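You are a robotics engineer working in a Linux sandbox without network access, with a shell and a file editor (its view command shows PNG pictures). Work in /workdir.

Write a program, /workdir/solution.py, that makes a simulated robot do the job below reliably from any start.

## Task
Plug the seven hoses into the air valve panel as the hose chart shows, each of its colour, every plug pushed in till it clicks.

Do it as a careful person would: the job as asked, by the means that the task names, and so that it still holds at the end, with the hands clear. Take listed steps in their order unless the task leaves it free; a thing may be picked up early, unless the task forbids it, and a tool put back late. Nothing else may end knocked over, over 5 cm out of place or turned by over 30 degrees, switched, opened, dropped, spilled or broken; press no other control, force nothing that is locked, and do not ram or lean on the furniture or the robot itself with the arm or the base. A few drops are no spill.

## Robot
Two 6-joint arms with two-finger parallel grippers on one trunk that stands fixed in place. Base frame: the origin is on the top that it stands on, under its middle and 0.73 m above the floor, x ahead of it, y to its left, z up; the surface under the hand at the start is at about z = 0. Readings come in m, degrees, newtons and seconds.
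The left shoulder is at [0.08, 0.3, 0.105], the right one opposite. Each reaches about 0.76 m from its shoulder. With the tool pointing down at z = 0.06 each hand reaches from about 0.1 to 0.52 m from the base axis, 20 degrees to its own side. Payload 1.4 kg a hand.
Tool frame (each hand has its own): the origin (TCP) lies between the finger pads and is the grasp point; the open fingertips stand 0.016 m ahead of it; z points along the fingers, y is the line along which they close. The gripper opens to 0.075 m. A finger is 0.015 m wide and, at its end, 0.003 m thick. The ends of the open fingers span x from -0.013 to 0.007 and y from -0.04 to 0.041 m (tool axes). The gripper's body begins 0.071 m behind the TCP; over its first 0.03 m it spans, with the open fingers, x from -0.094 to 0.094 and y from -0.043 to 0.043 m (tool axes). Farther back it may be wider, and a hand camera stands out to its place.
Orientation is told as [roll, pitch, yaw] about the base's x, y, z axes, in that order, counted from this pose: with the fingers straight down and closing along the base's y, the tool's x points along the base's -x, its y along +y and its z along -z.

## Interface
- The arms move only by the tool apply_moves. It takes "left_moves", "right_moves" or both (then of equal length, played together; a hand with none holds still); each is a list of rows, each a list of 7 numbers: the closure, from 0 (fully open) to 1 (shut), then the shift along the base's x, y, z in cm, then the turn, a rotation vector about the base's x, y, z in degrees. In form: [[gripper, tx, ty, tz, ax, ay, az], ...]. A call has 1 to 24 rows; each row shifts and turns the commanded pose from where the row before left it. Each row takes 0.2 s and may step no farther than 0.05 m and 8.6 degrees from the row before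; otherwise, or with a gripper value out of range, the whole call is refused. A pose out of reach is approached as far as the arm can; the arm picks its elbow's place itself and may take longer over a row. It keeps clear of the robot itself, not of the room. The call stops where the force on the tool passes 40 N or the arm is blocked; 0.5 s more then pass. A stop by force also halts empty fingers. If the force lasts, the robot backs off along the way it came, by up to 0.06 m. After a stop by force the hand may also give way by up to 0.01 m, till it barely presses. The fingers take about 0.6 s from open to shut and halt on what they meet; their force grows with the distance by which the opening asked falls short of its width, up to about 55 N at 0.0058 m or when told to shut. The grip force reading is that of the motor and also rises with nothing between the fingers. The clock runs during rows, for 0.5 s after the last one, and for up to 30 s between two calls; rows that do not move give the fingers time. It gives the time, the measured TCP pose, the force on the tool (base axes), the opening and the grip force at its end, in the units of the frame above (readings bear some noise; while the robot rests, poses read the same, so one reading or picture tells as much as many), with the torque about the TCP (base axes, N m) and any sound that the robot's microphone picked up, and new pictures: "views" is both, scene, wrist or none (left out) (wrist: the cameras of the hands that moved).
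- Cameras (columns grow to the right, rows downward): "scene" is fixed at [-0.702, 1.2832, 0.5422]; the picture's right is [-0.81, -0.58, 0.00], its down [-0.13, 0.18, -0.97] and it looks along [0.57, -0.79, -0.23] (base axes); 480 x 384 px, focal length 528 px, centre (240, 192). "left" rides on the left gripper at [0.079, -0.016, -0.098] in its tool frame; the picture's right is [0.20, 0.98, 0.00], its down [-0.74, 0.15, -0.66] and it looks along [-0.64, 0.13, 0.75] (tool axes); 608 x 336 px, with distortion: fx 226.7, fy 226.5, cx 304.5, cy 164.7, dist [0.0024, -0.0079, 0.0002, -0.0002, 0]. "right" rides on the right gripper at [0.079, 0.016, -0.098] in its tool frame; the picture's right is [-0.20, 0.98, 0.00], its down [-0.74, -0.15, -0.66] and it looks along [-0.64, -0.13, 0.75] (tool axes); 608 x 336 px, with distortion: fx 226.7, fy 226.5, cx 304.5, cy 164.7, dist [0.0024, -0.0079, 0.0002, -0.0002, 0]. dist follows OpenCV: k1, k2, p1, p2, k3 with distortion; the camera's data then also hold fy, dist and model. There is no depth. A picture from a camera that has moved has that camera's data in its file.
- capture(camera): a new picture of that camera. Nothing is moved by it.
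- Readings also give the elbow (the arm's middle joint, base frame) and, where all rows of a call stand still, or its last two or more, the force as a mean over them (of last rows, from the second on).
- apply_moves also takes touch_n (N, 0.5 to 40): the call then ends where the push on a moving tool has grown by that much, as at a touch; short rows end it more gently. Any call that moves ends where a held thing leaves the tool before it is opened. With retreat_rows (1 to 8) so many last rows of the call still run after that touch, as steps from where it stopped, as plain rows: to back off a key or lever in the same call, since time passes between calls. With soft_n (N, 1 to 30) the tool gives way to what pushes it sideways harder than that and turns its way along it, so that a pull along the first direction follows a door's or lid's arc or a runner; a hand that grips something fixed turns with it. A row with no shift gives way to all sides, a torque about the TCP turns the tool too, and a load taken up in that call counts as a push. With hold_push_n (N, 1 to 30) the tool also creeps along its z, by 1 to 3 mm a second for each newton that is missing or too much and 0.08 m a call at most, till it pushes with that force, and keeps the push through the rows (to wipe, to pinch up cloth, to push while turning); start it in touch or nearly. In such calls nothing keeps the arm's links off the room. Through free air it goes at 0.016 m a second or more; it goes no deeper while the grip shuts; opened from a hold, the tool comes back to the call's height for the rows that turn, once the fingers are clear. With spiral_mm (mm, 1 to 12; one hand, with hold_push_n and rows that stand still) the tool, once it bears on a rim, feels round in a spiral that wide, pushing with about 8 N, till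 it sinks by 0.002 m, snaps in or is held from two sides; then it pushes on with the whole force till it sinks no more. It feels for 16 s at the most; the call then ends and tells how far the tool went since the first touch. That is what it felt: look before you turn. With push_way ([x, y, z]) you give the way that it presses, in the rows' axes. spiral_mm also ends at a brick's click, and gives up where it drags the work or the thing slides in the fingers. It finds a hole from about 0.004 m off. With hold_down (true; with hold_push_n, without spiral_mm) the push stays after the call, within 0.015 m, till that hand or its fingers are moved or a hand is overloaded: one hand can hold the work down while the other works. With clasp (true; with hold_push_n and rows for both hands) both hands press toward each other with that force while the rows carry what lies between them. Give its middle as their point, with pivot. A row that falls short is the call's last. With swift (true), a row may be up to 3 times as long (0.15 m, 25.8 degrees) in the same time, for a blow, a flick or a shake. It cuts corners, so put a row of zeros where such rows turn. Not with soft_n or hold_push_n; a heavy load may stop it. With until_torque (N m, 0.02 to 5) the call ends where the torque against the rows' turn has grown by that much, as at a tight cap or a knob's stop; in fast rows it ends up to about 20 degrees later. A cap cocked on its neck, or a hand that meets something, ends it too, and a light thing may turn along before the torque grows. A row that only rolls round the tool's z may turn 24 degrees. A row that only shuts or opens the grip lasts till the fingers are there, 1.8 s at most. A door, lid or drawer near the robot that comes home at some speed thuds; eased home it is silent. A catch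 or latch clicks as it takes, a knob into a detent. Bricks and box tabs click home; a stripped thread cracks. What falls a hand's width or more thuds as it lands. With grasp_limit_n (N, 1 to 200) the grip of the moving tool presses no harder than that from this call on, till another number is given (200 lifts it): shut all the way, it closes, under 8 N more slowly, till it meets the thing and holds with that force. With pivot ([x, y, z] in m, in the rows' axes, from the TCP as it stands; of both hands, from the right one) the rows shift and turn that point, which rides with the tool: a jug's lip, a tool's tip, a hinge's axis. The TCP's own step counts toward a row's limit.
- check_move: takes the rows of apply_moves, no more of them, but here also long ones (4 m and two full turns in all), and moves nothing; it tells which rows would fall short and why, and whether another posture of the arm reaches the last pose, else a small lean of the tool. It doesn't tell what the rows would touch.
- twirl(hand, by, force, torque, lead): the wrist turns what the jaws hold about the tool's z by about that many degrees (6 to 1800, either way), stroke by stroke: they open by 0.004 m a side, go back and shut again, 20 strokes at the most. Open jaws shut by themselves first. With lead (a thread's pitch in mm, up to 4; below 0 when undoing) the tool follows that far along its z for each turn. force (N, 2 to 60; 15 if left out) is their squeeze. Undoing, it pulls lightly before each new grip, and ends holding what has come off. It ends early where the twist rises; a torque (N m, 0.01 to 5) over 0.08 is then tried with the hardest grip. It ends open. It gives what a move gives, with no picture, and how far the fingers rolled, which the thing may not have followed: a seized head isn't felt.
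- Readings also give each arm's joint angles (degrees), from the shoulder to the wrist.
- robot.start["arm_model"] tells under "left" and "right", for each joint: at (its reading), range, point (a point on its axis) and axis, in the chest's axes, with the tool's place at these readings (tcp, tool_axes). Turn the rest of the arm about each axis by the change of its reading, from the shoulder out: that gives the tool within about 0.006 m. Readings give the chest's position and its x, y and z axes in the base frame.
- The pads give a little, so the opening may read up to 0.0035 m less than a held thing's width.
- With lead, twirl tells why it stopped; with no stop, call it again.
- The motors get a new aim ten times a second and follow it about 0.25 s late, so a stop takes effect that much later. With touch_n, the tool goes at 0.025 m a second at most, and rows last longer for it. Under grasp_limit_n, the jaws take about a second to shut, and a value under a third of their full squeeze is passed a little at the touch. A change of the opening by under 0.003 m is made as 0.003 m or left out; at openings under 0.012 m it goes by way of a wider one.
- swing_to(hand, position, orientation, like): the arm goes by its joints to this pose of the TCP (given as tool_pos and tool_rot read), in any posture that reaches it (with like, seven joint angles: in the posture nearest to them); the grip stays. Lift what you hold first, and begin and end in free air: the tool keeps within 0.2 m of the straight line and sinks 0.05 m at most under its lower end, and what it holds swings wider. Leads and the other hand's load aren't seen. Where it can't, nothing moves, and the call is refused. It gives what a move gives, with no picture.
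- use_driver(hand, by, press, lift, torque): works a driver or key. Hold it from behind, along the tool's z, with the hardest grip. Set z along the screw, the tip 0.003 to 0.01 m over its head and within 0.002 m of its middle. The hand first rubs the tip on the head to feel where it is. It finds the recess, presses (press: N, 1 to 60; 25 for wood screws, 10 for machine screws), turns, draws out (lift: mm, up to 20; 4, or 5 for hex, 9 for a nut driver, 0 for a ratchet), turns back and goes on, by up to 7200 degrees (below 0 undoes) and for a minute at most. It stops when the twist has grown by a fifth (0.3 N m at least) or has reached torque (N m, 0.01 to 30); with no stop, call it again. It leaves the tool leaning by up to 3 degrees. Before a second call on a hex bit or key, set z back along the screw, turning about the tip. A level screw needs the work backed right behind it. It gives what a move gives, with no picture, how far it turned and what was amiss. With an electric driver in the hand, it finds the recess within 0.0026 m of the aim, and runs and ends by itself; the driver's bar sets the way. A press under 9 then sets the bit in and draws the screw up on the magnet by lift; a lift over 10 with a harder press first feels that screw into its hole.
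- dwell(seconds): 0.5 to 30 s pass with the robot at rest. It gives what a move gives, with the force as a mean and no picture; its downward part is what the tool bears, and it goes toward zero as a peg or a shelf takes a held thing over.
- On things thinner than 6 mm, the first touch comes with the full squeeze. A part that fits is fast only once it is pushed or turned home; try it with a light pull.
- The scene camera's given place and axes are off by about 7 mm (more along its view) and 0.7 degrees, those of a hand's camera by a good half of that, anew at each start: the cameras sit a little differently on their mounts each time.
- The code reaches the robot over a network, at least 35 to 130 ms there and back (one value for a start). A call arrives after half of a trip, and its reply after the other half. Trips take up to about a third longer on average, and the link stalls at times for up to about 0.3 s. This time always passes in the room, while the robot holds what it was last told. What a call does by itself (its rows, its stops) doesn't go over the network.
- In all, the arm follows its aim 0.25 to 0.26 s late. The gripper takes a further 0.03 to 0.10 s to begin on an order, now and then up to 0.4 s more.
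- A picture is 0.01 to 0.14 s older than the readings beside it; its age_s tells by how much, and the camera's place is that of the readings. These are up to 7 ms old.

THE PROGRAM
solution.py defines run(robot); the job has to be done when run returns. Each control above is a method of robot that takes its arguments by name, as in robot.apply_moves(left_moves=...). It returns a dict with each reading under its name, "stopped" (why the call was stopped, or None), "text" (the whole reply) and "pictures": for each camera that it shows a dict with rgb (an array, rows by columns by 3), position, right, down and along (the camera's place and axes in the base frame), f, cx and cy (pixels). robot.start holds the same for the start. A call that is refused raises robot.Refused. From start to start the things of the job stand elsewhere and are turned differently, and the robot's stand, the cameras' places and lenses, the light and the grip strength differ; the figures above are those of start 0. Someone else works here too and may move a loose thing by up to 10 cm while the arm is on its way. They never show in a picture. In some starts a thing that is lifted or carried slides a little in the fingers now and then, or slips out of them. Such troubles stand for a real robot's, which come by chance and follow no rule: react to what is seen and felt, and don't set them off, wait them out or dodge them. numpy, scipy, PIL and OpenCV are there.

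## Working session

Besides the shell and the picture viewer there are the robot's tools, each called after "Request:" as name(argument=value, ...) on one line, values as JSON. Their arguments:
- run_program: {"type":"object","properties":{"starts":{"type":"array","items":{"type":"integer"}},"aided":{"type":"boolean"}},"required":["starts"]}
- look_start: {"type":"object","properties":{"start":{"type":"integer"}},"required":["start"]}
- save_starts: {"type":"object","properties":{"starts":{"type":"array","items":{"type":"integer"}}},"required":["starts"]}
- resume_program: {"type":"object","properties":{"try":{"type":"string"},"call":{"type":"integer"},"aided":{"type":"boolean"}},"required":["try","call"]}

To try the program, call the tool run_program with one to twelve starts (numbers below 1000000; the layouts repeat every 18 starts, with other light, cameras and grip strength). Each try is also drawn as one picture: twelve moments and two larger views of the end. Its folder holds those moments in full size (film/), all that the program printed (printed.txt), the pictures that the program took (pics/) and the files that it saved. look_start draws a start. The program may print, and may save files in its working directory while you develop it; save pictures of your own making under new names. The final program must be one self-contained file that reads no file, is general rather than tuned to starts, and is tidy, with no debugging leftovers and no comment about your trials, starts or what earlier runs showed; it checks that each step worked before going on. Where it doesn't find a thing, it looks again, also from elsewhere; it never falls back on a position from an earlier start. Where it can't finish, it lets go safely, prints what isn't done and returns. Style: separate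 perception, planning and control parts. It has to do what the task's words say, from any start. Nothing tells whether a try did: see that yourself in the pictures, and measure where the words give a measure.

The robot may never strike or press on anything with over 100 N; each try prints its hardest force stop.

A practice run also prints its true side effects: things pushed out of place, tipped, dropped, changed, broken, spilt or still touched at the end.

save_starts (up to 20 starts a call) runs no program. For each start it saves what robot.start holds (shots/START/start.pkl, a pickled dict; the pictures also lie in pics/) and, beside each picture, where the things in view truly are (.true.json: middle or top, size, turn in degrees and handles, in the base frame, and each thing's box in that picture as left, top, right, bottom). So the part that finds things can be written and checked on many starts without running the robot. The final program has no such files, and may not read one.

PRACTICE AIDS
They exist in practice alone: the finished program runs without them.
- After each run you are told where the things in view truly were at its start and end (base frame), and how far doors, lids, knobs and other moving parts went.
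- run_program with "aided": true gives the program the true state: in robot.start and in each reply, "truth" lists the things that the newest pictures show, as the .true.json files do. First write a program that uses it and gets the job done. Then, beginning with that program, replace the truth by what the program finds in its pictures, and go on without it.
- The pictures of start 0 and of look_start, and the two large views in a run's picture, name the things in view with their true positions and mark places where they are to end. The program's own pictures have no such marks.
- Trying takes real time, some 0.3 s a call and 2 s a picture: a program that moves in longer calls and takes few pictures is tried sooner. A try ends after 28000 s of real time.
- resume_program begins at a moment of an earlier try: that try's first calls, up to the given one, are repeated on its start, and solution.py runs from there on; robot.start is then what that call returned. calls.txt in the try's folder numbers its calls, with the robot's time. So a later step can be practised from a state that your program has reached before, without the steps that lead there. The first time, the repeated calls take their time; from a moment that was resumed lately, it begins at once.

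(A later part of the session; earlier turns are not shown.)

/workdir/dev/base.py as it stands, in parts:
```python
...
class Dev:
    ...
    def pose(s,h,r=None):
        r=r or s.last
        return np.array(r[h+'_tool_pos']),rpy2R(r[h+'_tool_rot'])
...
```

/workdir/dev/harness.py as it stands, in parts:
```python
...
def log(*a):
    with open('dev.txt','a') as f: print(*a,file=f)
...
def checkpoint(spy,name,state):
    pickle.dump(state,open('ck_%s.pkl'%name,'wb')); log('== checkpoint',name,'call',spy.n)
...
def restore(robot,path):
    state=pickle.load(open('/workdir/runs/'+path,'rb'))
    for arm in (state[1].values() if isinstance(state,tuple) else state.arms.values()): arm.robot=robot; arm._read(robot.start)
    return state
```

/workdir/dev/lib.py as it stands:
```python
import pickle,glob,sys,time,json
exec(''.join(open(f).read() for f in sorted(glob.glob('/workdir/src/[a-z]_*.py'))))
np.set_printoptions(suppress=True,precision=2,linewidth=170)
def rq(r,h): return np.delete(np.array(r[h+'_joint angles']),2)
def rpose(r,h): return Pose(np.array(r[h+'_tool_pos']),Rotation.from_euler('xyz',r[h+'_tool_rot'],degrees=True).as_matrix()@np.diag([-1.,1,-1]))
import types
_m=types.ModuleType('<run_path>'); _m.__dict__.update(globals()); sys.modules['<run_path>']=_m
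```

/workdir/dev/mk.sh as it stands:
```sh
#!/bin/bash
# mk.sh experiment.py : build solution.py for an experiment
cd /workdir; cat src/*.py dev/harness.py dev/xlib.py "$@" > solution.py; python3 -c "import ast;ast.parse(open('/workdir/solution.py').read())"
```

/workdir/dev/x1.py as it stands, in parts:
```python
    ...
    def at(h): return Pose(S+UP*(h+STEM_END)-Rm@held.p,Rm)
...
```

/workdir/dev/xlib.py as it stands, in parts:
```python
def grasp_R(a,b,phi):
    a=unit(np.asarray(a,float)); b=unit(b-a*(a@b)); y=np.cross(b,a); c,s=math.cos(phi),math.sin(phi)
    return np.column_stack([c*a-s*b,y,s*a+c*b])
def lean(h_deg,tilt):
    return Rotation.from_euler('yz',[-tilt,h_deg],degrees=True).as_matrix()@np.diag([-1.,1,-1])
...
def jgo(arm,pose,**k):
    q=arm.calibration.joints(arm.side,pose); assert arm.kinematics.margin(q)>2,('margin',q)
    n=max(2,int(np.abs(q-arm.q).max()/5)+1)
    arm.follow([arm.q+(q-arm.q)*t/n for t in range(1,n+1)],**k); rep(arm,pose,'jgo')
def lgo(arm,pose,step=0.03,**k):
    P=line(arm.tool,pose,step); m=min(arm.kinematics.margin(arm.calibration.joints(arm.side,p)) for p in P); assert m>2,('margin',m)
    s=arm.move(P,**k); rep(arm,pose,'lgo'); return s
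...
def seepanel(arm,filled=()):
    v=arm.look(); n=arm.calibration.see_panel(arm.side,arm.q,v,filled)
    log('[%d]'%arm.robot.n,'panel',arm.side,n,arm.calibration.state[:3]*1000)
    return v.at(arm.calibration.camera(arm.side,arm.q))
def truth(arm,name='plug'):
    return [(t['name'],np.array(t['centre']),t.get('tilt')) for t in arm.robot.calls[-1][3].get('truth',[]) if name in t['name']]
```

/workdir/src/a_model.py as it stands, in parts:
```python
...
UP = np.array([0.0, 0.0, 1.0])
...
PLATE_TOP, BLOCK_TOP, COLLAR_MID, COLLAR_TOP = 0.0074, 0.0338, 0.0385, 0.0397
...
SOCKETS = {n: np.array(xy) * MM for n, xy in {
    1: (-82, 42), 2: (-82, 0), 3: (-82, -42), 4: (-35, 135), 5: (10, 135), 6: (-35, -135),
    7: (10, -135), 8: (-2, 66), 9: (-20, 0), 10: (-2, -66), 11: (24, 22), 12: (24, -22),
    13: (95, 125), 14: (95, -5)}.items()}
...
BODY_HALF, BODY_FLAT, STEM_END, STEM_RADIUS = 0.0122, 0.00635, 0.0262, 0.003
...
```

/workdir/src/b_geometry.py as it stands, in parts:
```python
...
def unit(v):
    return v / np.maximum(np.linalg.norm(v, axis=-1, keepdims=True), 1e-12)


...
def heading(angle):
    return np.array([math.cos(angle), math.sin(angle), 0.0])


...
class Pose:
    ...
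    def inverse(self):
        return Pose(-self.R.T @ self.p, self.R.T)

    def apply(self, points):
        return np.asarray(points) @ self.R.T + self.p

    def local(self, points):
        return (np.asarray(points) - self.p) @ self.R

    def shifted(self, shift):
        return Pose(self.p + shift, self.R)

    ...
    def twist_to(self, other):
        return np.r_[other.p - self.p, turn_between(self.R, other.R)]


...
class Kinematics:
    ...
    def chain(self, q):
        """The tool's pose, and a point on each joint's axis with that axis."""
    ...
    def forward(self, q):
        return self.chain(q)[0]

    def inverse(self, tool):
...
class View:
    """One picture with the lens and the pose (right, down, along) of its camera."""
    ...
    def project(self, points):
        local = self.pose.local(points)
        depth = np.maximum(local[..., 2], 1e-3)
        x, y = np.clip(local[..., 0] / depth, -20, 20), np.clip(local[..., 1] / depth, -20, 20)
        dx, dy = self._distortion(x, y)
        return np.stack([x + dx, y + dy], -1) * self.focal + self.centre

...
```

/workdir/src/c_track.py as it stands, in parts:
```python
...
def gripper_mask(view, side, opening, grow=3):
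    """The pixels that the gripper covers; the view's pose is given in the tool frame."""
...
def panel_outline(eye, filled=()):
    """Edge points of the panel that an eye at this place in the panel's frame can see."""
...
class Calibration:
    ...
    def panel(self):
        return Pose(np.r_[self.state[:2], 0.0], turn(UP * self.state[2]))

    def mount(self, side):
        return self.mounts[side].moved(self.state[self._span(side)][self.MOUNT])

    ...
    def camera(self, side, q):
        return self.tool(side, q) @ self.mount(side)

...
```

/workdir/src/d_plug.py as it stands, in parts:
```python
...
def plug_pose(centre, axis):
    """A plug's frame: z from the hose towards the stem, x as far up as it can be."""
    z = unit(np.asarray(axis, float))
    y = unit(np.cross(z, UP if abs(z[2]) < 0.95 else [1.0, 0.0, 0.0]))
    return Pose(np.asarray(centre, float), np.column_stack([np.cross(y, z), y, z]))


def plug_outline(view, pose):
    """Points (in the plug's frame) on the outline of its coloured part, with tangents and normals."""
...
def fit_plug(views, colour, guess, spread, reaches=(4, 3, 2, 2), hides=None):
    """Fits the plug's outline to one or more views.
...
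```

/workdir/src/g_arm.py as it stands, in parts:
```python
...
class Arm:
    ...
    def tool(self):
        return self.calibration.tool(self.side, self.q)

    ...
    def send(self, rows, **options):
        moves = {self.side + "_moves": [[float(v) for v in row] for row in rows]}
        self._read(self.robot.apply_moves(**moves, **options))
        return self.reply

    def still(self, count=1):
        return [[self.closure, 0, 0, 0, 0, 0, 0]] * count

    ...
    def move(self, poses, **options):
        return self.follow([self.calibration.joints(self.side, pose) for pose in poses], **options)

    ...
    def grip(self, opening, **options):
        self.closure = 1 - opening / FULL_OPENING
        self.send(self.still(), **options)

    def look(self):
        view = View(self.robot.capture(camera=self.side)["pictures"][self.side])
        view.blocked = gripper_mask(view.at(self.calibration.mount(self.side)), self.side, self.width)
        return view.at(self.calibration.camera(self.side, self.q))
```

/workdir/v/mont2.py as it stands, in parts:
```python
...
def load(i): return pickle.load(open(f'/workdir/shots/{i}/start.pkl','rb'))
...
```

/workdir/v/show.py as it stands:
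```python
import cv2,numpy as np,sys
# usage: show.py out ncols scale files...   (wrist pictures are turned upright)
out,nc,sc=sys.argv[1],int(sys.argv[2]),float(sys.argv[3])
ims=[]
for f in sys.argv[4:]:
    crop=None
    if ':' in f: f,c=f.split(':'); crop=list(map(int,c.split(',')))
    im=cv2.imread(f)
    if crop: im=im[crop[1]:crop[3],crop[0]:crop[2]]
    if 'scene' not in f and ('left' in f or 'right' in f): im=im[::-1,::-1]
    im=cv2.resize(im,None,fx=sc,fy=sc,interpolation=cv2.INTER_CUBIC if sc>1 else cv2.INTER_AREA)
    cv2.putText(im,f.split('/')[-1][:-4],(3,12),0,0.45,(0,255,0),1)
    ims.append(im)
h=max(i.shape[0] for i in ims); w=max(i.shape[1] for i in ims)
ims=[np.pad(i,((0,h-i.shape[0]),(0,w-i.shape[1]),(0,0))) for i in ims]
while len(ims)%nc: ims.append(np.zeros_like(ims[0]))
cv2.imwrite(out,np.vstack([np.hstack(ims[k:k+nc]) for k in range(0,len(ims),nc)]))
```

```bash
cd /workdir; cat runs/009_start2/dev.txt; ls runs/009_start2/pics/*.png
```

```text
fingers True
fingers True
[1] jgo right err mm [-0.2 -1.5 -0.7] dq [-0.32  0.01  0.1   0.11 -0.14  0.06] F [2.  0.1 0.8] w 0.075
[2] panel right 333 [366.41  19.18  13.19]
[3] jgo right err mm [-2.48  0.4   1.96] dq [ 0.36 -0.06 -0.39  0.66  0.03 -0.34] F [-3.  -3.2 -1.8] w 0.075
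[4] panel right 323 [369.67  20.88   4.04]
[5] jgo right err mm [ 1.99  0.13 -1.86] dq [-0.28  0.41  0.34 -0.95 -0.03  0.34] F [1.3 2.3 1.8] w 0.075
[6] panel right 305 [370.14  19.77   4.19]
[7] jgo right err mm [ 0.67 -2.09 -1.49] dq [-0.27  0.35 -0.17  0.28  0.26  0.07] F [-2.3  1.3 -1.3] w 0.075
[8] jgo left err mm [-1.2  1.3 -1.5] dq [-0.23 -0.26  0.54 -0.15 -0.24 -0.13] F [1.  0.5 1.4] w 0.075
[9] panel left 336 [371.98  18.45  -1.34]
[10] jgo left err mm [ 0.66 -0.27  3.08] dq [ 0.09  0.24 -1.03  0.75  0.3   0.04] F [-3.1  3.3 -2.1] w 0.075
[11] panel left 325 [371.92  19.24  -1.23]
[12] jgo left err mm [-0.14 -0.12 -1.3 ] dq [-0.11  0.33 -0.11  0.14 -0.28 -0.04] F [ 1.2 -3.   1.5] w 0.075
[13] panel left 312 [372.89  19.41  -4.33]
[15] jgo left err mm [-0.82  0.99 -1.49] dq [ 0.18 -0.12 -0.08  0.09  1.01  0.29] F [-1.9 -1.8 -1.3] w 0.0296
[16] lgo left err mm [-0.82 -0.23  0.31] dq [-0.08 -0.46  0.46 -0.33 -0.14 -0.02] F [1.6 0.  2.5] w 0.0296
plug [331.71 253.84   6.32] [ 0.24 -0.97  0.05] 1.0
plug [331.55 253.87   6.45] [ 0.23 -0.97  0.06] 1.0
== checkpoint a call 17
[18] lgo left err mm [-1.54 -1.15  1.58] dq [ 0.04 -0.13 -0.09  0.73 -0.2  -0.29] F [0.  0.  0.7] w 0.0296
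[19] settle left err mm [1.12 0.97 0.34] dq [-0.22  0.02 -0.01 -0.24 -0.21  0.11] F [0.2 0.6 1.2] w 0.0296
[20] settle left err mm [-2.14 -1.85 -0.74] dq [ 0.14  0.12  0.27  0.22 -0.19  0.04] F [0.2 0.1 0.7] w 0.0296
[21] settle left err mm [4.2  2.16 1.5 ] dq [-0.17  0.07 -0.54 -0.44 -0.12 -0.22] F [-0.4 -1.5 -1.3] w 0.0296
[22] settle left err mm [-3.45 -2.02 -0.54] dq [ 0.17 -0.05  0.3   0.65  0.04  0.28] F [ 1.3  1.6 -0.3] w 0.0296
plug [330.82 252.18   8.07] [ 0.24 -0.97  0.05] 0.9736842105263158
   [24] STOP stopped in row 6 (left hand): the force on the tool changed by as much as was asked; the commanded pose now lies on the row's line, as far along as the tool got
   [24] > stopped in row 6 (left hand): the force on the tool changed by as much as was asked; the commanded pose now lies on the row's line, as far along as the tool got
[24] lgo left err mm [ 1.23 -0.13  4.29] dq [ 0.1  -0.35 -0.8   1.29 -0.07 -0.05] F [0.4 0.  1. ] w 0.0296
tcp [329.97 260.55  14.7 ] plug in tool [ 2.83  1.13 10.26]
w 0.0118 56.0 [-0.4  0.  -0.1]
plug [331.17 252.91   7.38] [ 0.27 -0.96  0.02] 0.75
held [ 1.91  0.46 10.72] [ 0.82 -0.03  0.57]
[28] lgo left err mm [2.85 0.14 4.36] dq [ 0.21 -0.19 -0.93  0.42  0.    0.13] F [ 0.1  0.4 -2.1] w 0.0118
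held [ 1.25  0.58 11.68] [ 0.81 -0.03  0.58] 0.7
== checkpoint b call 29
[31] jgo left err mm [-1.51  4.82 -1.31] dq [-0.92 -0.68  0.63  0.19 -0.95 -1.15] F [ 2.4 -0.6  2.2] w 0.0118
[32] panel left 166 [372.87  19.23  -4.24]
[33] panel right 316 [372.87  19.12  -4.32]
held [ 1.08  0.67 11.84] [ 0.81 -0.02  0.58] 0.7
[35] lgo left err mm [-0.43 -0.24 -2.  ] dq [ 0.05  0.24  0.2  -0.26  0.02  0.17] F [0.4 0.3 0.5] w 0.0118
[36] settle left err mm [ 0.44  0.19 -0.37] dq [-0.09  0.02  0.24 -0.49 -0.06  0.  ] F [ 1.1  0.9 -1.6] w 0.0118
[37] settle left err mm [-0.19 -0.74  0.25] dq [ 0.28 -0.08  0.16 -0.29  0.28 -0.2 ] F [-0.8  0.  -2.4] w 0.0118
[38] settle left err mm [0.24 0.08 1.33] dq [ 0.04 -0.11 -0.24  0.34  0.19  0.21] F [-2.2  0.2 -2. ] w 0.0118
[39] settle left err mm [ 0.17 -0.13  0.2 ] dq [ 0.02  0.11 -0.26  0.33  0.03  0.03] F [-0.2  0.2  1. ] w 0.0118
[40] panel left 196 [372.92  19.01  -4.48]
[41] panel right 315 [372.92  19.1   -4.45]
== checkpoint c call 41
runs/009_start2/pics/000_left.png
runs/009_start2/pics/000_right.png
runs/009_start2/pics/000_scene.png
runs/009_start2/pics/002_right.png
runs/009_start2/pics/004_right.png
runs/009_start2/pics/007_right.png
runs/009_start2/pics/011_left.png
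runs/009_start2/pics/014_left.png
runs/009_start2/pics/016_left.png
runs/009_start2/pics/021_left.png
runs/009_start2/pics/028_left.png
runs/009_start2/pics/031_left.png
runs/009_start2/pics/033_left.png
runs/009_start2/pics/035_left.png
runs/009_start2/pics/039_left.png
runs/009_start2/pics/040_right.png
runs/009_start2/pics/041_scene.png
runs/009_start2/pics/048_left.png
runs/009_start2/pics/049_right.png
```

```bash
cd /workdir; P=runs/009_start2/pics; python3 v/show.py v/t.png 2 1 $P/021_left.png $P/031_left.png $P/035_left.png $P/040_right.png $P/048_left.png $P/049_right.png
```

```text
(no output)
```

View /workdir/v/t.png

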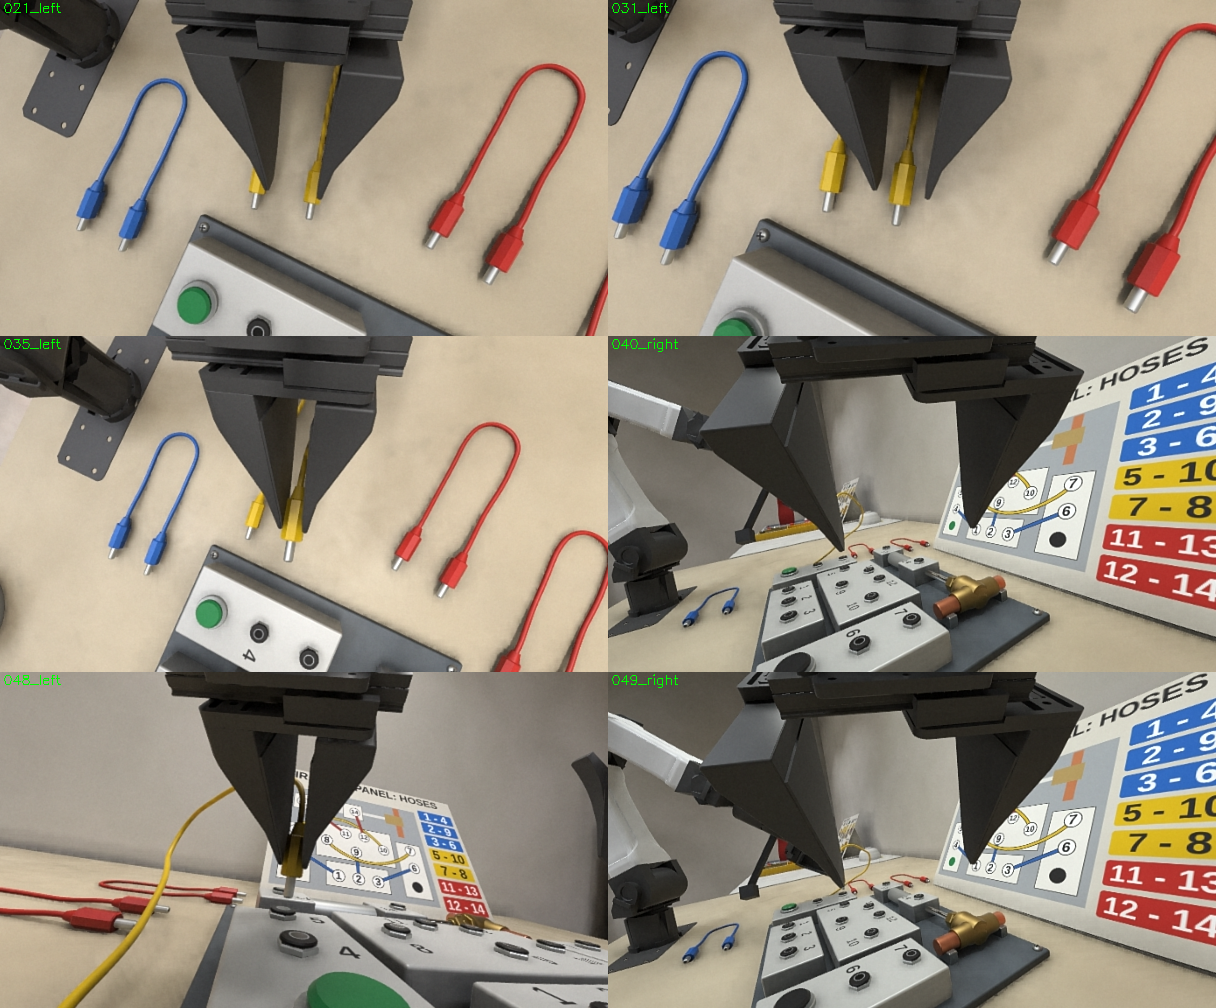

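```bash
cd /workdir; cat >> dev/lib.py <<'E'
def loadck(p): return pickle.load(open('/workdir/runs/'+p,'rb'))
def calls(run): return {c[0]:c for c in pickle.load(open(f'/workdir/runs/{run}/calls.pkl','rb'))}
def zoom(view,centre,half,sc,marks=(),flip=True):
    "crop around a 3D point; marks = list of (points3d, bgr)"
    c=np.rint(view.project(centre)).astype(int); hw,hh=(half,half) if np.isscalar(half) else half
    M=np.array([[sc,0,-(c[0]-hw)*sc+(sc-1)/2],[0,sc,-(c[1]-hh)*sc+(sc-1)/2]],float)
    im=cv2.warpAffine(np.ascontiguousarray(view.rgb[...,::-1]),M,(int(2*hw*sc),int(2*hh*sc)),flags=cv2.INTER_CUBIC)
    for pts,col in marks:
        for p in view.project(np.atleast_2d(pts)):
            q=M@np.r_[p,1]; cv2.circle(im,(int(round(q[0])),int(round(q[1]))),1,col,-1)
    return im[::-1,::-1].copy() if flip else im
def plugpts(view,P):
    pts=plug_outline(view,P)[0]
    ring=np.array([heading(a) for a in np.arange(12)*np.pi/6])*STEM_RADIUS+UP*STEM_END
    return P.apply(np.vstack([pts,ring]))
E
cat > /tmp/t.py <<'E'
exec(open('/workdir/dev/lib.py').read())
cal,arms,held=loadck('009_start2/ck_c.pkl'); C=calls('009_start2')
L,R=arms['left'],arms['right']
P=L.tool@held; S=cal.panel.apply(np.r_[SOCKETS[5],COLLAR_TOP])
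ims=[]
for n,h,half,sc in ((40,'left',50,6),(41,'right',25,12)):
    v=View(C[n][3]['pictures'][h]).at(cal.camera(h,arms[h].q))
    pp=cal.panel.apply(panel_outline(cal.panel.local(v.pose.p))[0])
    ims.append(zoom(v,S+UP*0.015,half,sc,[(plugpts(v,P),(255,0,255)),(pp,(0,255,0))]))
print(P.apply(UP*STEM_END)-S)
cv2.imwrite('v/t.png',np.hstack(ims))
E
python3 /tmp/t.py
```

```text
[-0.   -0.    0.01]
```

View /workdir/v/t.png

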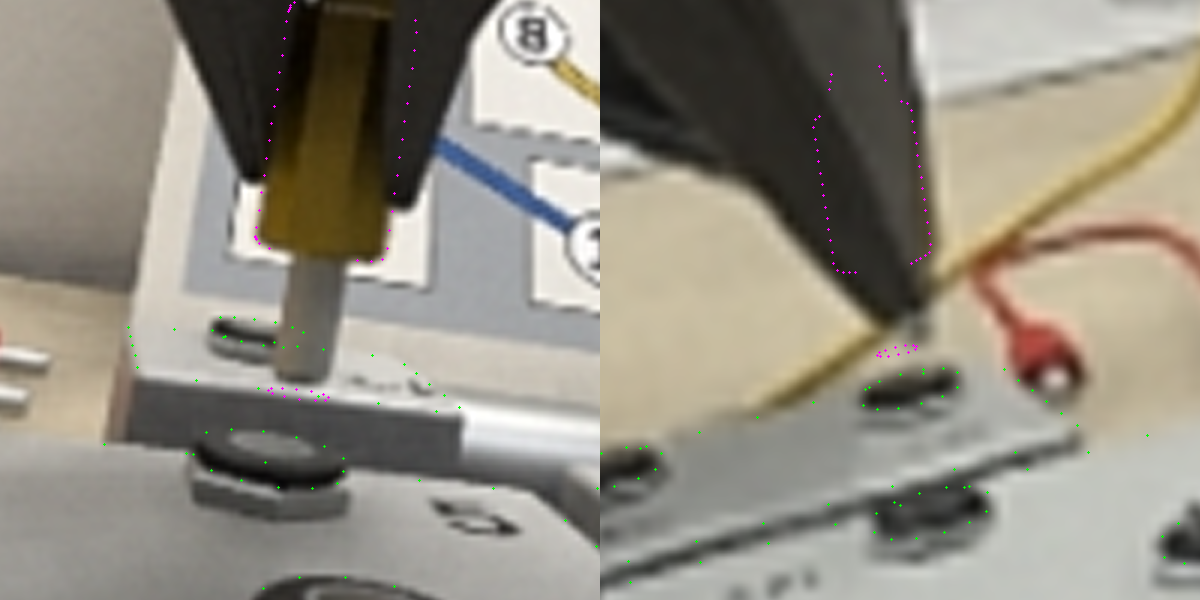

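```bash
cd /workdir; cat >> dev/xlib.py <<'E'
def push_q(arm,q,point,F):
    T,at,ax=arm.kinematics.chain(q)
    return q+(np.cross(ax,point-at)@F)/arm.STIFFNESS
def rawq(arm,q_from,q_to,n=1,hold=0,**k):
    rows=[]; a=arm.kinematics.forward(q_from)
    for t in range(1,n+1):
        P=arm.kinematics.forward(q_from+(q_to-q_from)*t/n); tw=a.twist_to(P); rows.append([arm.closure,*(tw[:3]*100),*np.degrees(tw[3:])]); a=P
    return arm.send(rows+arm.still(hold),**k)
E
cat > dev/x4.py <<'E'
N0=41
def main(robot):
    cal,arms,held=restore(robot,'009_start2/ck_c.pkl'); L,R=arms['left'],arms['right']
    S=cal.panel.apply(np.r_[SOCKETS[5],COLLAR_TOP])
    def tip(): return (L.tool@held).apply(UP*STEM_END)
    def say(t): log('[%d]'%robot.n,t,'tip',(tip()-S)*1000,'axis',(L.tool@held).R[:,2],'F',L.reply.get('left_mean force',L.force),L.reply['left_moment'],'w',L.width)
    say('start')
    T=L.tool.shifted(heading(math.radians(70))*0.0022); L.move([T]); say('shift'); 
    for k in range(1,7):
        L.move([T.shifted(-UP*0.002*k)]); say('down')
    L.look()
    q0=L.q+L.lead; qc=q0; p=tip()
    for F in (3,6,9,12,15,18,22,26):
        q=push_q(L,q0,p,-UP*F); r=rawq(L,qc,q,2,3); qc=q; say('F%d'%F)
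        if F in (9,26): L.look()
    rawq(L,qc,L.q,4,2); say('relax'); L.lead*=0
    L.grip(0.03); lgo(L,L.tool.shifted(UP*0.02-L.tool.R[:,2]*0.03)); L.look(); R.look(); log(truth(L))
E
dev/mk.sh dev/x4.py; tail -3 runs/009_start2/calls.txt
```

```text
39 55.8 s apply_moves
40 55.9 s capture
41 56.0 s capture
```

Request:
resume_program(try="009_start2", call=41, aided=true)

```text
start 2: the program ran to its end; ended at 78 s after 19 calls; force stops 0; side effects: ap plug10 is still touched; ap yellow hose3 is still touched; picture: runs/010_start2/film.png
truly, at the start (base frame, m): blue air hose middle [0.168, 0.238, 0.003]; blue hose plug middle [0.15, 0.158, 0.006], turned 160.0 degrees; blue hose plug middle [0.195, 0.161, 0.006], turned 164.0 degrees; blue air hose middle [0.213, -0.31, 0.003]; blue hose plug middle [0.209, -0.228, 0.006], turned 150.0 degrees; blue hose plug middle [0.253, -0.239, 0.006], turned 138.0 degrees; blue air hose middle [0.33, -0.332, 0.003]; blue hose plug middle [0.309, -0.253, 0.006], turned 162.0 degrees; blue hose plug middle [0.354, -0.254, 0.006], turned 150.0 degrees; yellow air hose middle [0.277, 0.346, 0.003]; yellow hose plug middle [0.281, 0.24, 0.006], turned 162.0 degrees; yellow hose plug middle [0.324, 0.251, 0.006], turned 170.0 degrees; yellow air hose middle [0.393, -0.353, 0.003]; yellow hose plug middle [0.399, -0.247, 0.006], turned 136.0 degrees; yellow hose plug middle [0.442, -0.259, 0.006], turned 138.0 degrees; red air hose middle [0.456, 0.354, 0.003]
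truly, at the end (base frame, m): blue air hose middle [0.168, 0.238, 0.003]; blue hose plug middle [0.15, 0.158, 0.006], turned 160.0 degrees; blue hose plug middle [0.195, 0.161, 0.006], turned 164.0 degrees; blue air hose middle [0.213, -0.31, 0.003]; blue hose plug middle [0.209, -0.228, 0.006], turned 150.0 degrees; blue hose plug middle [0.253, -0.239, 0.006], turned 138.0 degrees; blue air hose middle [0.33, -0.332, 0.003]; blue hose plug middle [0.309, -0.253, 0.006], turned 162.0 degrees; blue hose plug middle [0.354, -0.254, 0.006], turned 150.0 degrees; yellow air hose middle [0.402, 0.215, 0.067]; yellow hose plug middle [0.294, 0.223, 0.008], turned 97.0 degrees; yellow hose plug middle [0.355, 0.166, 0.057], turned 160.0 degrees; yellow air hose middle [0.393, -0.353, 0.003]; red air hose middle [0.456, 0.354, 0.003]; red hose plug middle [0.422, 0.269, 0.006], turned 147.0 degrees; red hose plug middle [0.466, 0.263, 0.006], turned 151.0 degrees
 in rawq
    return arm.send(rows+arm.still(hold),**k)
           ~~~~~~~~^^^^^^^^^^^^^^^^^^^^^^^^^^
  File "solution.py", line 687, in send
    self._read(self.robot.apply_moves(**moves, **options))
               ~~~~~~~~~~~~~~~~~~~~~~^^^^^^^^^^^^^^^^^^^^
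  File "solution.py", line 737, in g
    r=f(**k); s.n+=1; s.calls.append((s.n,name,k,r))
           ~~~~~~~~~~~~^^
Refused: row 1 steps farther than a row can; nothing moved
```

```bash
cd /workdir; cat runs/010*/dev.txt; ls runs/010*/pics/*.png | tail -8
```

```text
[41] start tip [-1.36 -1.66  5.47] axis [-0.03 -0.02 -1.  ] F [ 0.3 -0.2  1.3] [0.0, 0.05, 0.01] w 0.0118
[42] shift tip [-1.16  0.22  4.71] axis [-0.03 -0.02 -1.  ] F [0.54, -0.93, 1.14] [0.0, 0.01, 0.01] w 0.0118
[43] down tip [-0.74  1.05  3.05] axis [-0.03 -0.02 -1.  ] F [-0.07, -0.39, 1.55] [0.04, 0.08, -0.01] w 0.0118
[44] down tip [-1.82  0.26  0.03] axis [-0.03 -0.02 -1.  ] F [-0.01, 0.48, 1.3] [0.0, 0.04, 0.0] w 0.0118
[45] down tip [1.45 1.21 0.25] axis [-0.02 -0.02 -1.  ] F [0.18, -0.25, 1.62] [0.03, 0.07, -0.03] w 0.0118
[46] down tip [-0.78 -1.98 -1.05] axis [-0.02 -0.02 -1.  ] F [0.48, 0.41, 1.18] [0.0, 0.07, 0.02] w 0.0118
[47] down tip [ 0.57 -0.17 -1.16] axis [-0.02 -0.03 -1.  ] F [-0.6, -0.47, 2.47] [0.06, 0.07, 0.01] w 0.0118
[48] down tip [ 2.4  -1.56 -1.21] axis [-0.01 -0.03 -1.  ] F [-1.3, 0.55, 3.82] [0.02, 0.05, -0.01] w 0.0118
[50] F3 tip [ 1.84 -1.43 -2.25] axis [-0.01 -0.03 -1.  ] F [-3.16, 1.23, 7.89] [0.03, 0.06, -0.02] w 0.0118
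[51] F6 tip [ 1.51 -0.98 -2.78] axis [-0.01 -0.03 -1.  ] F [-3.02, 1.33, 11.16] [0.02, 0.05, 0.01] w 0.0118
[52] F9 tip [ 0.64 -0.54 -5.58] axis [-0.02 -0.02 -1.  ] F [-3.5, 1.66, 14.57] [-0.01, 0.02, -0.04] w 0.0118
[54] F12 tip [-0.69  0.67 -8.52] axis [-0.03 -0.01 -1.  ] F [-4.07, 1.78, 17.97] [-0.05, -0.01, -0.01] w 0.0118
[55] F15 tip [ -2.01   2.57 -10.6 ] axis [-0.03 -0.01 -1.  ] F [-5.2, 1.67, 20.89] [-0.06, -0.01, 0.01] w 0.0118
   [56] STOP stopped in row 5 (left hand): the arm was blocked; the commanded pose is now the measured one
   [56] > stops so far: 1
   [56] > stopped in row 5 (left hand): the arm was blocked; the commanded pose is now the measured one
[56] F18 tip [ 2.55 -0.9  -1.89] axis [-0.   -0.03 -1.  ] F [-3.76, 1.4, 22.67] [-0.03, 0.04, 0.02] w 0.0118
   [57] > stops so far: 1
[57] F22 tip [-4.44  2.41 -2.11] axis [-0.02 -0.02 -1.  ] F [3.28, -1.72, 0.43] [-0.09, -0.16, -0.04] w 0.0118
   [58] > stops so far: 1
[58] F26 tip [-24.36  13.51  -6.69] axis [-0.09  0.01 -1.  ] F [2.21, -1.24, 2.7] [-0.1, -0.11, 0.0] w 0.0118
Traceback (most recent call last):
  File "solution.py", line 749, in run
    try: main(spy)
         ~~~~^^^^^
  File "solution.py", line 818, in main
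    rawq(L,qc,L.q,4,2); say('relax'); L.lead*=0
    ~~~~^^^^^^^^^^^^^^
  File "solution.py", line 802, in rawq
    return arm.send(rows+arm.still(hold),**k)
           ~~~~~~~~^^^^^^^^^^^^^^^^^^^^^^^^^^
  File "solution.py", line 687, in send
    self._read(self.robot.apply_moves(**moves, **options))
               ~~~~~~~~~~~~~~~~~~~~~~^^^^^^^^^^^^^^^^^^^^
  File "solution.py", line 737, in g
    r=f(**k); s.n+=1; s.calls.append((s.n,name,k,r))
Refused: row 1 steps farther than a row can; nothing moved

runs/010_start2/pics/050_right.png
runs/010_start2/pics/060_left.png
runs/010_start2/pics/064_left.png
runs/010_start2/pics/072_left.png
```

```bash
cd /workdir; P=runs/010_start2/pics; python3 v/show.py v/t.png 3 4 $P/060_left.png:270,70,370,200 $P/064_left.png:270,70,370,200 $P/072_left.png:270,70,370,200
```

```text
(no output)
```

View /workdir/v/t.png

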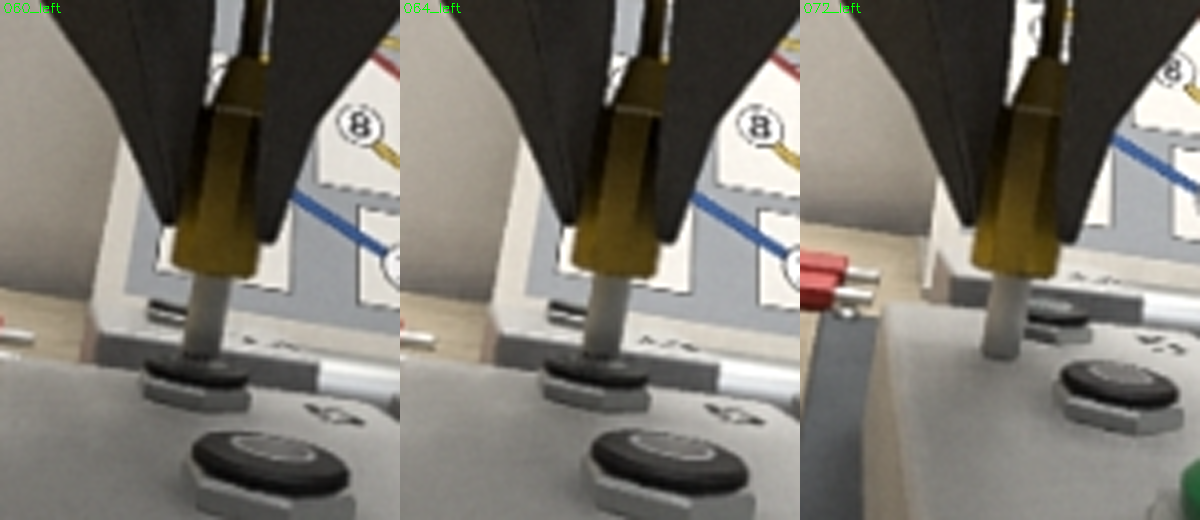

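```bash
cd /workdir; cat > dev/x5.py <<'E'
N0=41
def main(robot):
    cal,arms,held=restore(robot,'009_start2/ck_c.pkl'); L,R=arms['left'],arms['right']
    S=cal.panel.apply(np.r_[SOCKETS[5],COLLAR_TOP])
    def tip(): return (L.tool@held).apply(UP*STEM_END)
    def say(t): log('[%d]'%robot.n,t,'t',L.reply['time_s'],'tip',(tip()-S)*1000,'axis',(L.tool@held).R[:,2],'F',L.reply.get('left_mean force',L.force),L.reply['left_moment'],'w',L.width)
    say('start')
    lgo(R,Pose(np.array([0.40,-0.02,0.11]),lean(80,45)))
    T=L.tool.shifted(heading(math.radians(70))*0.0022); L.move([T]); say('shift'); 
    L.move([T.shifted(-UP*0.004)]); say('down'); L.look(); R.look()
    L.send(L.still(5),hold_push_n=20,spiral_mm=4,push_way=[0,0,-1]); say('spiral'); log(L.reply['text'])
    L.look(); R.look(); log(truth(L))
    L.send(L.still(5)); say('still')
E
dev/mk.sh dev/x5.py
```

```text
(no output)
```

Request:
resume_program(try="009_start2", call=41, aided=true)

```text
start 2: the program ran to its end; ended at 73 s after 9 calls; force stops 0; side effects: ap plug10 is still touched; ap yellow hose3 is still touched; picture: runs/011_start2/film.png
truly, at the start (base frame, m): blue air hose middle [0.168, 0.238, 0.003]; blue hose plug middle [0.15, 0.158, 0.006], turned 160.0 degrees; blue hose plug middle [0.195, 0.161, 0.006], turned 164.0 degrees; blue air hose middle [0.213, -0.31, 0.003]; blue hose plug middle [0.209, -0.228, 0.006], turned 150.0 degrees; blue hose plug middle [0.253, -0.239, 0.006], turned 138.0 degrees; blue air hose middle [0.33, -0.332, 0.003]; blue hose plug middle [0.309, -0.253, 0.006], turned 162.0 degrees; blue hose plug middle [0.354, -0.254, 0.006], turned 150.0 degrees; yellow air hose middle [0.277, 0.346, 0.003]; yellow hose plug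 middle [0.281, 0.24, 0.006], turned 162.0 degrees; yellow hose plug middle [0.324, 0.251, 0.006], turned 170.0 degrees; yellow air hose middle [0.393, -0.353, 0.003]; yellow hose plug middle [0.399, -0.247, 0.006], turned 136.0 degrees; yellow hose plug middle [0.442, -0.259, 0.006], turned 138.0 degrees; red air hose middle [0.456, 0.354, 0.003]
truly, at the end (base frame, m): blue air hose middle [0.168, 0.238, 0.003]; blue hose plug middle [0.15, 0.158, 0.006], turned 160.0 degrees; blue hose plug middle [0.195, 0.161, 0.006], turned 164.0 degrees; blue air hose middle [0.213, -0.31, 0.003]; blue hose plug middle [0.209, -0.228, 0.006], turned 150.0 degrees; blue hose plug middle [0.253, -0.239, 0.006], turned 138.0 degrees; blue hose plug middle [0.309, -0.253, 0.006], turned 162.0 degrees; blue hose plug middle [0.354, -0.254, 0.006], turned 150.0 degrees; yellow air hose middle [0.412, 0.219, 0.056]; yellow hose plug middle [0.295, 0.224, 0.007], turned 95.0 degrees; yellow hose plug middle [0.394, 0.156, 0.045], turned 162.0 degrees; red air hose middle [0.456, 0.354, 0.003]; red hose plug middle [0.422, 0.269, 0.006], turned 147.0 degrees; red hose plug middle [0.466, 0.263, 0.006], turned 151.0 degrees; red air hose middle [0.566, 0.288, 0.003]; red hose plug middle [0.537, 0.201, 0.006], turned 151.0 degrees
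```

```bash
cd /workdir; cat runs/011*/dev.txt; P=runs/011_start2/pics; F=($(ls $P/*.png | tail -4)); python3 v/show.py v/t.png 4 3 ${F[0]}:270,70,370,200 ${F[1]}:200,50,300,180 ${F[2]}:270,70,370,200 ${F[3]}:200,50,300,180
```

```text
[41] start t 56.0 tip [-1.36 -1.35  5.37] axis [-0.03 -0.02 -1.  ] F [-0.1 -0.7  1.5] [0.03, 0.06, 0.05] w 0.0118
[42] lgo right err mm [-1.97 -0.22 -1.06] dq [ 0.16 -0.5   0.94 -0.68  0.17  0.1 ] F [-2.3 -2.3 -1. ] w 0.075
[43] shift t 59.3 tip [-1.28  0.27  4.42] axis [-0.03 -0.02 -1.  ] F [0.01, -0.93, 0.56] [-0.01, 0.03, 0.04] w 0.0118
[44] down t 60.5 tip [-0.51  0.83  1.49] axis [-0.03 -0.02 -1.  ] F [-0.04, -0.57, 1.69] [0.01, 0.04, 0.0] w 0.0118
   [47] STOP stopped in row 5 (left hand): it sank and bears again, or is held from two sides; the commanded pose is now the measured one
   [47] > the left tool went since the first touch: [0.0068, 0.0039, -0.0135]
   [47] > stopped in row 5 (left hand): it sank and bears again, or is held from two sides; the commanded pose is now the measured one
[47] spiral t 71.0 tip [ 19.83  -0.13 -19.29] axis [ 0.12 -0.07 -0.99] F [-1.81, 0.4, 7.39] [0.04, 0.0, -0.08] w 0.0118
time_s: 71.0
left_tool_pos: [0.3863, 0.1614, 0.0466]
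left_tool_rot: [1.1, -60.9, -21.2]
left_contact_force: [-7.0, 3.3, 7.2]
left_mean force: [-1.81, 0.4, 7.39]
left_moment: [0.04, 0.0, -0.08]
left_grip_width: 0.0118
left_grasp_force: 56.6
left_joint angles: [24.8, -10.1, 0.0, 154.1, -24.9, 94.3, 1.8]
left_elbow: [0.0359, 0.311, 0.3648]
right_tool_pos: [0.393, -0.0211, 0.1073]
right_tool_rot: [0.0, -44.8, 80.7]
right_contact_force: [-1.0, 0.2, -0.1]
right_mean force: [-2.56, -1.71, -0.79]
right_moment: [0.03, -0.03, 0.03]
right_grip_width: 0.075
right_grasp_force: 0.0
right_joint angles: [31.3, 14.2, 0.0, 99.3, 33.7, 57.7, -39.6]
right_elbow: [0.132, -0.2558, 0.3609]
left joints allow a turn about the tool's z of: [120.0, -120.0]
the left tool went since the first touch: [0.0068, 0.0039, -0.0135]
chest position: [-0.0001, 0.0, 0.1049]
chest axes: [[1.0, 0.0, 0.0001], [0.0, 1.0, 0.0], [-0.0001, 0.0, 1.0]]
stopped in row 5 (left hand): it sank and bears again, or is held from two sides; the commanded pose is now the measured one
[('blue hose plug', array([0.15, 0.16, 0.01]), 90), ('blue hose plug', array([0.2 , 0.16, 0.01]), 90), ('blue hose plug', array([ 0.21, -0.23,  0.01]), 90), ('blue hose plug', array([ 0.25, -0.24,  0.01]), 90), ('blue hose plug', array([ 0.31, -0.25,  0.01]), 90), ('blue hose plug', array([ 0.35, -0.25,  0.01]), 90), ('yellow hose plug', array([0.29, 0.22, 0.01]), 89), ('yellow hose plug', array([0.39, 0.16, 0.04]), 9), ('red hose plug', array([0.42, 0.27, 0.01]), 90), ('red hose plug', array([0.47, 0.26, 0.01]), 90)]
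[50] still t 72.7 tip [ 19.98  -0.14 -18.96] axis [ 0.12 -0.07 -0.99] F [-5.14, 2.04, 8.13] [0.19, 0.68, -0.09] w 0.0118
```

View /workdir/v/t.png

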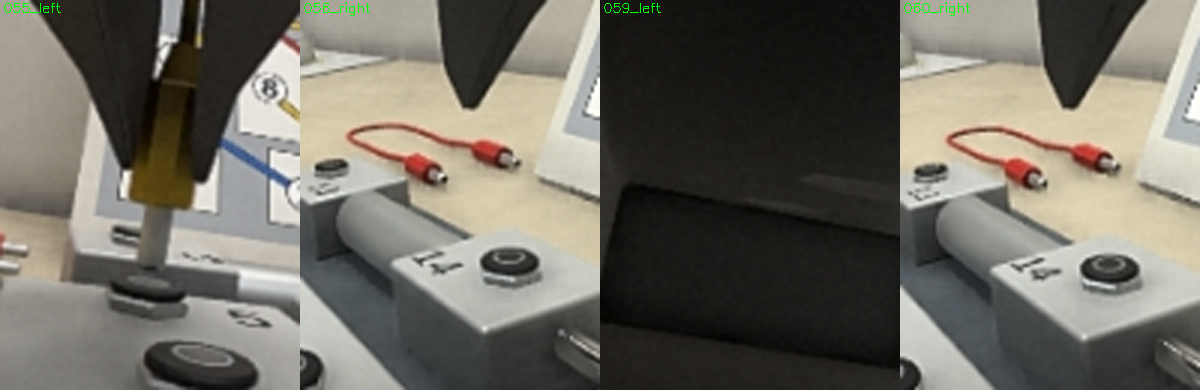

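```bash
cd /workdir; cat >> dev/xlib.py <<'E'
def fitheld(arm,colour,held,spread=(0.002,0.001,0.002,0.02,0.1,0.3),reaches=(6,4,3,2,2)):
    v=arm.look(); v.blocked=gripper_mask(v.at(arm.calibration.mount(arm.side)),arm.side,arm.width,1)
    p,share,cov=fit_plug([v],colour,arm.tool@held,spread,reaches); h=arm.tool.inverse()@p
    log('[%d]'%arm.robot.n,'held',h.p*1000,'phi %.1f'%math.degrees(math.atan2(h.R[2,2],h.R[0,2])),h.R[1,2].round(2),'share %.2f'%share,'w',arm.width,arm.reply[arm.side+'_grasp_force'])
    return h
def held_at(p,phi):
    a=np.array([math.cos(phi),0,math.sin(phi)]); y=np.array([0,1.,0]); return Pose(np.array(p,float),np.column_stack([np.cross(y,a),y,a]))
E
cat > dev/x6.py <<'E'
N0=13
def main(robot):
    cal,arms,_=restore(robot,'009_start2/ck_a.pkl'); L,R=arms['left'],arms['right']
    L.lead=np.array([-1,-1,1,-1,-1,-1])*L.FRICTION
    c=np.array([0.201,0.162,0.00635]); a=unit(np.array([0.095,-0.995,0]))
    phi=math.radians(135)
    def tool_for(c,a,up=0.0):
        Rm=grasp_R(a,UP,phi); return Pose(c-Rm@np.array([0.003,0,0.011])+UP*up,Rm)
    L.closure=1-0.03/0.075
    jgo(L,Pose(c+UP*0.08,grasp_R(a,UP,math.radians(160)))); 
    v=L.look(); plug=plug_pose(c,a)
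    plug,share,cov=fit_plug([v],'blue',plug,[0.001,0.01,0.01,0.2,0.02,0.5],(12,8,5,3,2)); log('plug',plug.p*1000,plug.R[:,2],share)
    c=plug.p; a=unit(plug.R[:,2]*[1,1,0])
    T=tool_for(c,a,0.018); lgo(L,T); v=L.look()
    p2,share,cov=fit_plug([v],'blue',plug,[0.001,0.003,0.003,0.1,0.02,0.5]); log('plug',p2.p*1000,p2.R[:,2],share)
    T=tool_for(c,a,-0.008); lgo(L,T,step=0.004,touch_n=3,rest=0); log('tcp',L.tool.p*1000,'plug in tool',L.tool.local(plug.p)*1000)
    L.look()
    L.grip(0.0,grasp_limit_n=8); log('w',L.width,L.reply['left_grasp_force'],L.force)
    held=held_at([0.003,0,0.011],phi)
    lgo(L,L.tool.shifted(UP*0.06)); fitheld(L,'blue',held)
    W=cal.panel.apply([-0.1049,0.02,0]); b=cal.panel.R[:,0]
    def at(ang,gap,tilt=0):
        "ang: plug below horizontal"
        Rm=lean(math.degrees(math.atan2(b[1],b[0])),tilt)
        piv=W+UP*0.022-b*(0.0262*math.cos(ang)+0.003*math.sin(ang)+gap)+UP*0.0262*math.sin(ang)
        return Pose(piv-Rm@held.p,Rm)
    jgo(L,at(math.radians(45),0.015).shifted(UP*0.03)); lgo(L,at(math.radians(45),0.008)); seepanel(L)
    lgo(R,Pose(np.array([0.3,-0.1,0.1]),lean(85,42))); R.look()
    checkpoint(robot,'a',(cal,arms,held))
    for ang,gap in ((45,0),(55,0),(65,0),(75,0),(85,0),(90,-0.002),(90,-0.005)):
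        T=at(math.radians(ang),gap,(ang-45)/4.5); lgo(L,T,step=0.004); L.look(); R.look()
    lgo(L,T.shifted(-b*0.02+UP*0.02)); L.look(); R.look()
    checkpoint(robot,'b',(cal,arms,held))
E
dev/mk.sh dev/x6.py
```

```text
(no output)
```

Request:
resume_program(try="009_start2", call=13, aided=true)

```text
start 2: the program ran to its end; ended at 54 s after 39 calls; force stops 0; side effects: ap plug4 is still touched; ap blue hose0 is still touched; picture: runs/012_start2/film.png
truly, at the start (base frame, m): blue air hose middle [0.168, 0.238, 0.003]; blue hose plug middle [0.15, 0.158, 0.006], turned 160.0 degrees; blue hose plug middle [0.195, 0.161, 0.006], turned 164.0 degrees; blue air hose middle [0.213, -0.31, 0.003]; blue hose plug middle [0.209, -0.228, 0.006], turned 150.0 degrees; blue hose plug middle [0.253, -0.239, 0.006], turned 138.0 degrees; blue air hose middle [0.33, -0.332, 0.003]; blue hose plug middle [0.309, -0.253, 0.006], turned 162.0 degrees; blue hose plug middle [0.354, -0.254, 0.006], turned 150.0 degrees; yellow air hose middle [0.277, 0.346, 0.003]; yellow hose plug middle [0.281, 0.24, 0.006], turned 162.0 degrees; yellow hose plug middle [0.324, 0.251, 0.006], turned 170.0 degrees; yellow air hose middle [0.393, -0.353, 0.003]; yellow hose plug middle [0.399, -0.247, 0.006], turned 136.0 degrees; yellow hose plug middle [0.442, -0.259, 0.006], turned 138.0 degrees; red air hose middle [0.456, 0.354, 0.003]
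truly, at the end (base frame, m): blue air hose middle [0.217, 0.005, 0.111]; blue hose plug middle [0.212, 0.028, 0.021], turned -15.0 degrees; blue hose plug middle [0.246, 0.035, 0.067], turned -1.0 degrees; blue air hose middle [0.213, -0.31, 0.003]; blue hose plug middle [0.209, -0.228, 0.006], turned 150.0 degrees; blue hose plug middle [0.253, -0.239, 0.006], turned 138.0 degrees; blue hose plug middle [0.309, -0.253, 0.006], turned 162.0 degrees; blue hose plug middle [0.354, -0.254, 0.006], turned 150.0 degrees; yellow air hose middle [0.277, 0.346, 0.003]; yellow hose plug middle [0.281, 0.24, 0.006], turned 162.0 degrees; yellow hose plug middle [0.324, 0.251, 0.006], turned 170.0 degrees; yellow air hose middle [0.393, -0.353, 0.003]; yellow hose plug middle [0.399, -0.247, 0.006], turned 136.0 degrees; yellow hose plug middle [0.442, -0.259, 0.006], turned 138.0 degrees; red air hose middle [0.456, 0.354, 0.003]; red hose plug middle [0.422, 0.269, 0.006], turned 147.0 degrees
```

```bash
cd /workdir; cat runs/012*/dev.txt; ls runs/012*/pics/*.png | xargs -n1 basename | tr '\n' ' '
```

```text
[14] jgo left err mm [-1.36 -0.59 -1.68] dq [ 0.41  0.35  0.13 -0.07  0.08  0.3 ] F [-1.4  0.9 -1. ] w 0.0296
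plug [202.85 161.15   6.83] [ 0.05 -1.    0.01] 0.9183673469387755
[16] lgo left err mm [1.29 1.84 0.64] dq [-0.49 -0.55  0.09  0.08  0.25  0.1 ] F [0.3 0.  1.5] w 0.0296
plug [204.09 158.56   5.64] [ 0.07 -1.   -0.  ] 0.8372093023255814
   [18] STOP stopped in row 7 (left hand): the force on the tool changed by as much as was asked; the commanded pose now lies on the row's line, as far along as the tool got
   [18] > stopped in row 7 (left hand): the force on the tool changed by as much as was asked; the commanded pose now lies on the row's line, as far along as the tool got
[18] lgo left err mm [-2.69  0.68  8.8 ] dq [-0.21 -1.61 -1.52  3.74 -0.36 -0.32] F [-1.   2.6  4.1] w 0.0294
tcp [199.89 167.49  17.53] plug in tool [ 3.    2.75 12.12]
w 0.0125 7.0 [-0.5 -0.4  0.5]
[21] lgo left err mm [0.93 0.39 6.16] dq [-0.4  -0.62 -0.98  1.18 -0.27 -0.6 ] F [-0.4  0.4 -1.5] w 0.0125
[22] held [ 3.83  1.15 11.29] phi 134.0 -0.0 share 0.84 w 0.0125 6.8
[24] jgo left err mm [ 0.49  0.53 -1.48] dq [-0.18  0.37 -0.08  0.15 -0.05  0.29] F [-1.6  2.4 -1.5] w 0.0125
[25] lgo left err mm [-0.42  0.33 -0.98] dq [ 0.04 -0.23  0.51 -0.44  0.08  0.24] F [-0.3 -0.7  0.8] w 0.0125
[26] panel left 177 [372.85  19.52  -4.2 ]
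[27] lgo right err mm [-3.15 -0.34 -4.04] dq [ 0.29 -0.68  1.57 -1.26  0.2   0.41] F [1.4 0.1 1.9] w 0.075
== checkpoint a call 28
[29] lgo left err mm [0.32 0.01 1.95] dq [-0.11 -0.23 -0.15  0.15 -0.19 -0.33] F [-2.5  2.1 -0.2] w 0.0125
[32] lgo left err mm [-2.04 -1.65 -3.89] dq [ 0.24  0.88 -0.15  0.04 -0.37  0.35] F [ 1.8 -2.1  0.3] w 0.0125
[35] lgo left err mm [-5.28  0.58 -1.56] dq [ 0.04  0.32  0.15  0.66 -1.16  0.  ] F [ 1.2 -2.6  0.2] w 0.0125
[38] lgo left err mm [-8.27  1.86 -1.58] dq [ 0.29  0.28  0.21  1.24 -1.19 -0.15] F [-0.7 -2.7  0.2] w 0.0125
[41] lgo left err mm [-10.15   1.84  -0.06] dq [ 0.43  0.03  0.13  1.66 -1.42 -0.12] F [-1.9 -2.8  0.5] w 0.0125
[44] lgo left err mm [3.23 0.94 1.76] dq [-0.44 -0.33  0.   -0.29  0.14 -0.25] F [-2.  -3.4  1. ] w 0.0128
[47] lgo left err mm [ 8.39 -0.2   2.47] dq [-0.12 -0.61  0.17 -1.41  1.85  0.01] F [-3.   2.4 -1.5] w 0.0125
[50] lgo left err mm [11.93 -6.71  0.56] dq [-0.1   0.37 -0.6  -2.26  1.61  0.23] F [ 0.3  0.1 -1.8] w 0.0125
== checkpoint b call 52
017_left.png 020_left.png 022_left.png 024_left.png 028_left.png 033_left.png 035_right.png 038_left.png 039_right.png 041_left.png 042_right.png 044_left.png 045_right.png 047_left.png 048_right.png 051_left.png 052_right.png 054_left.png 055_right.png 057_left.png 058_right.png 060_left.png 061_right.png 
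```

```bash
cd /workdir; P=runs/012_start2/pics; python3 v/show.py v/a.png 2 1 $P/024_left.png $P/033_left.png $P/035_right.png $P/061_right.png; A=""; for i in 038 044 047 051 054 060; do A="$A $P/${i}_left.png:280,80,360,230"; done; python3 v/show.py v/b.png 6 2.53 $A; python3 -c "
import cv2,numpy as np
a=cv2.imread('v/a.png');b=cv2.imread('v/b.png');b=np.pad(b,((0,0),(0,a.shape[1]-b.shape[1]),(0,0)));cv2.imwrite('v/t.png',np.vstack([a,b]))"
```

```text
(no output)
```

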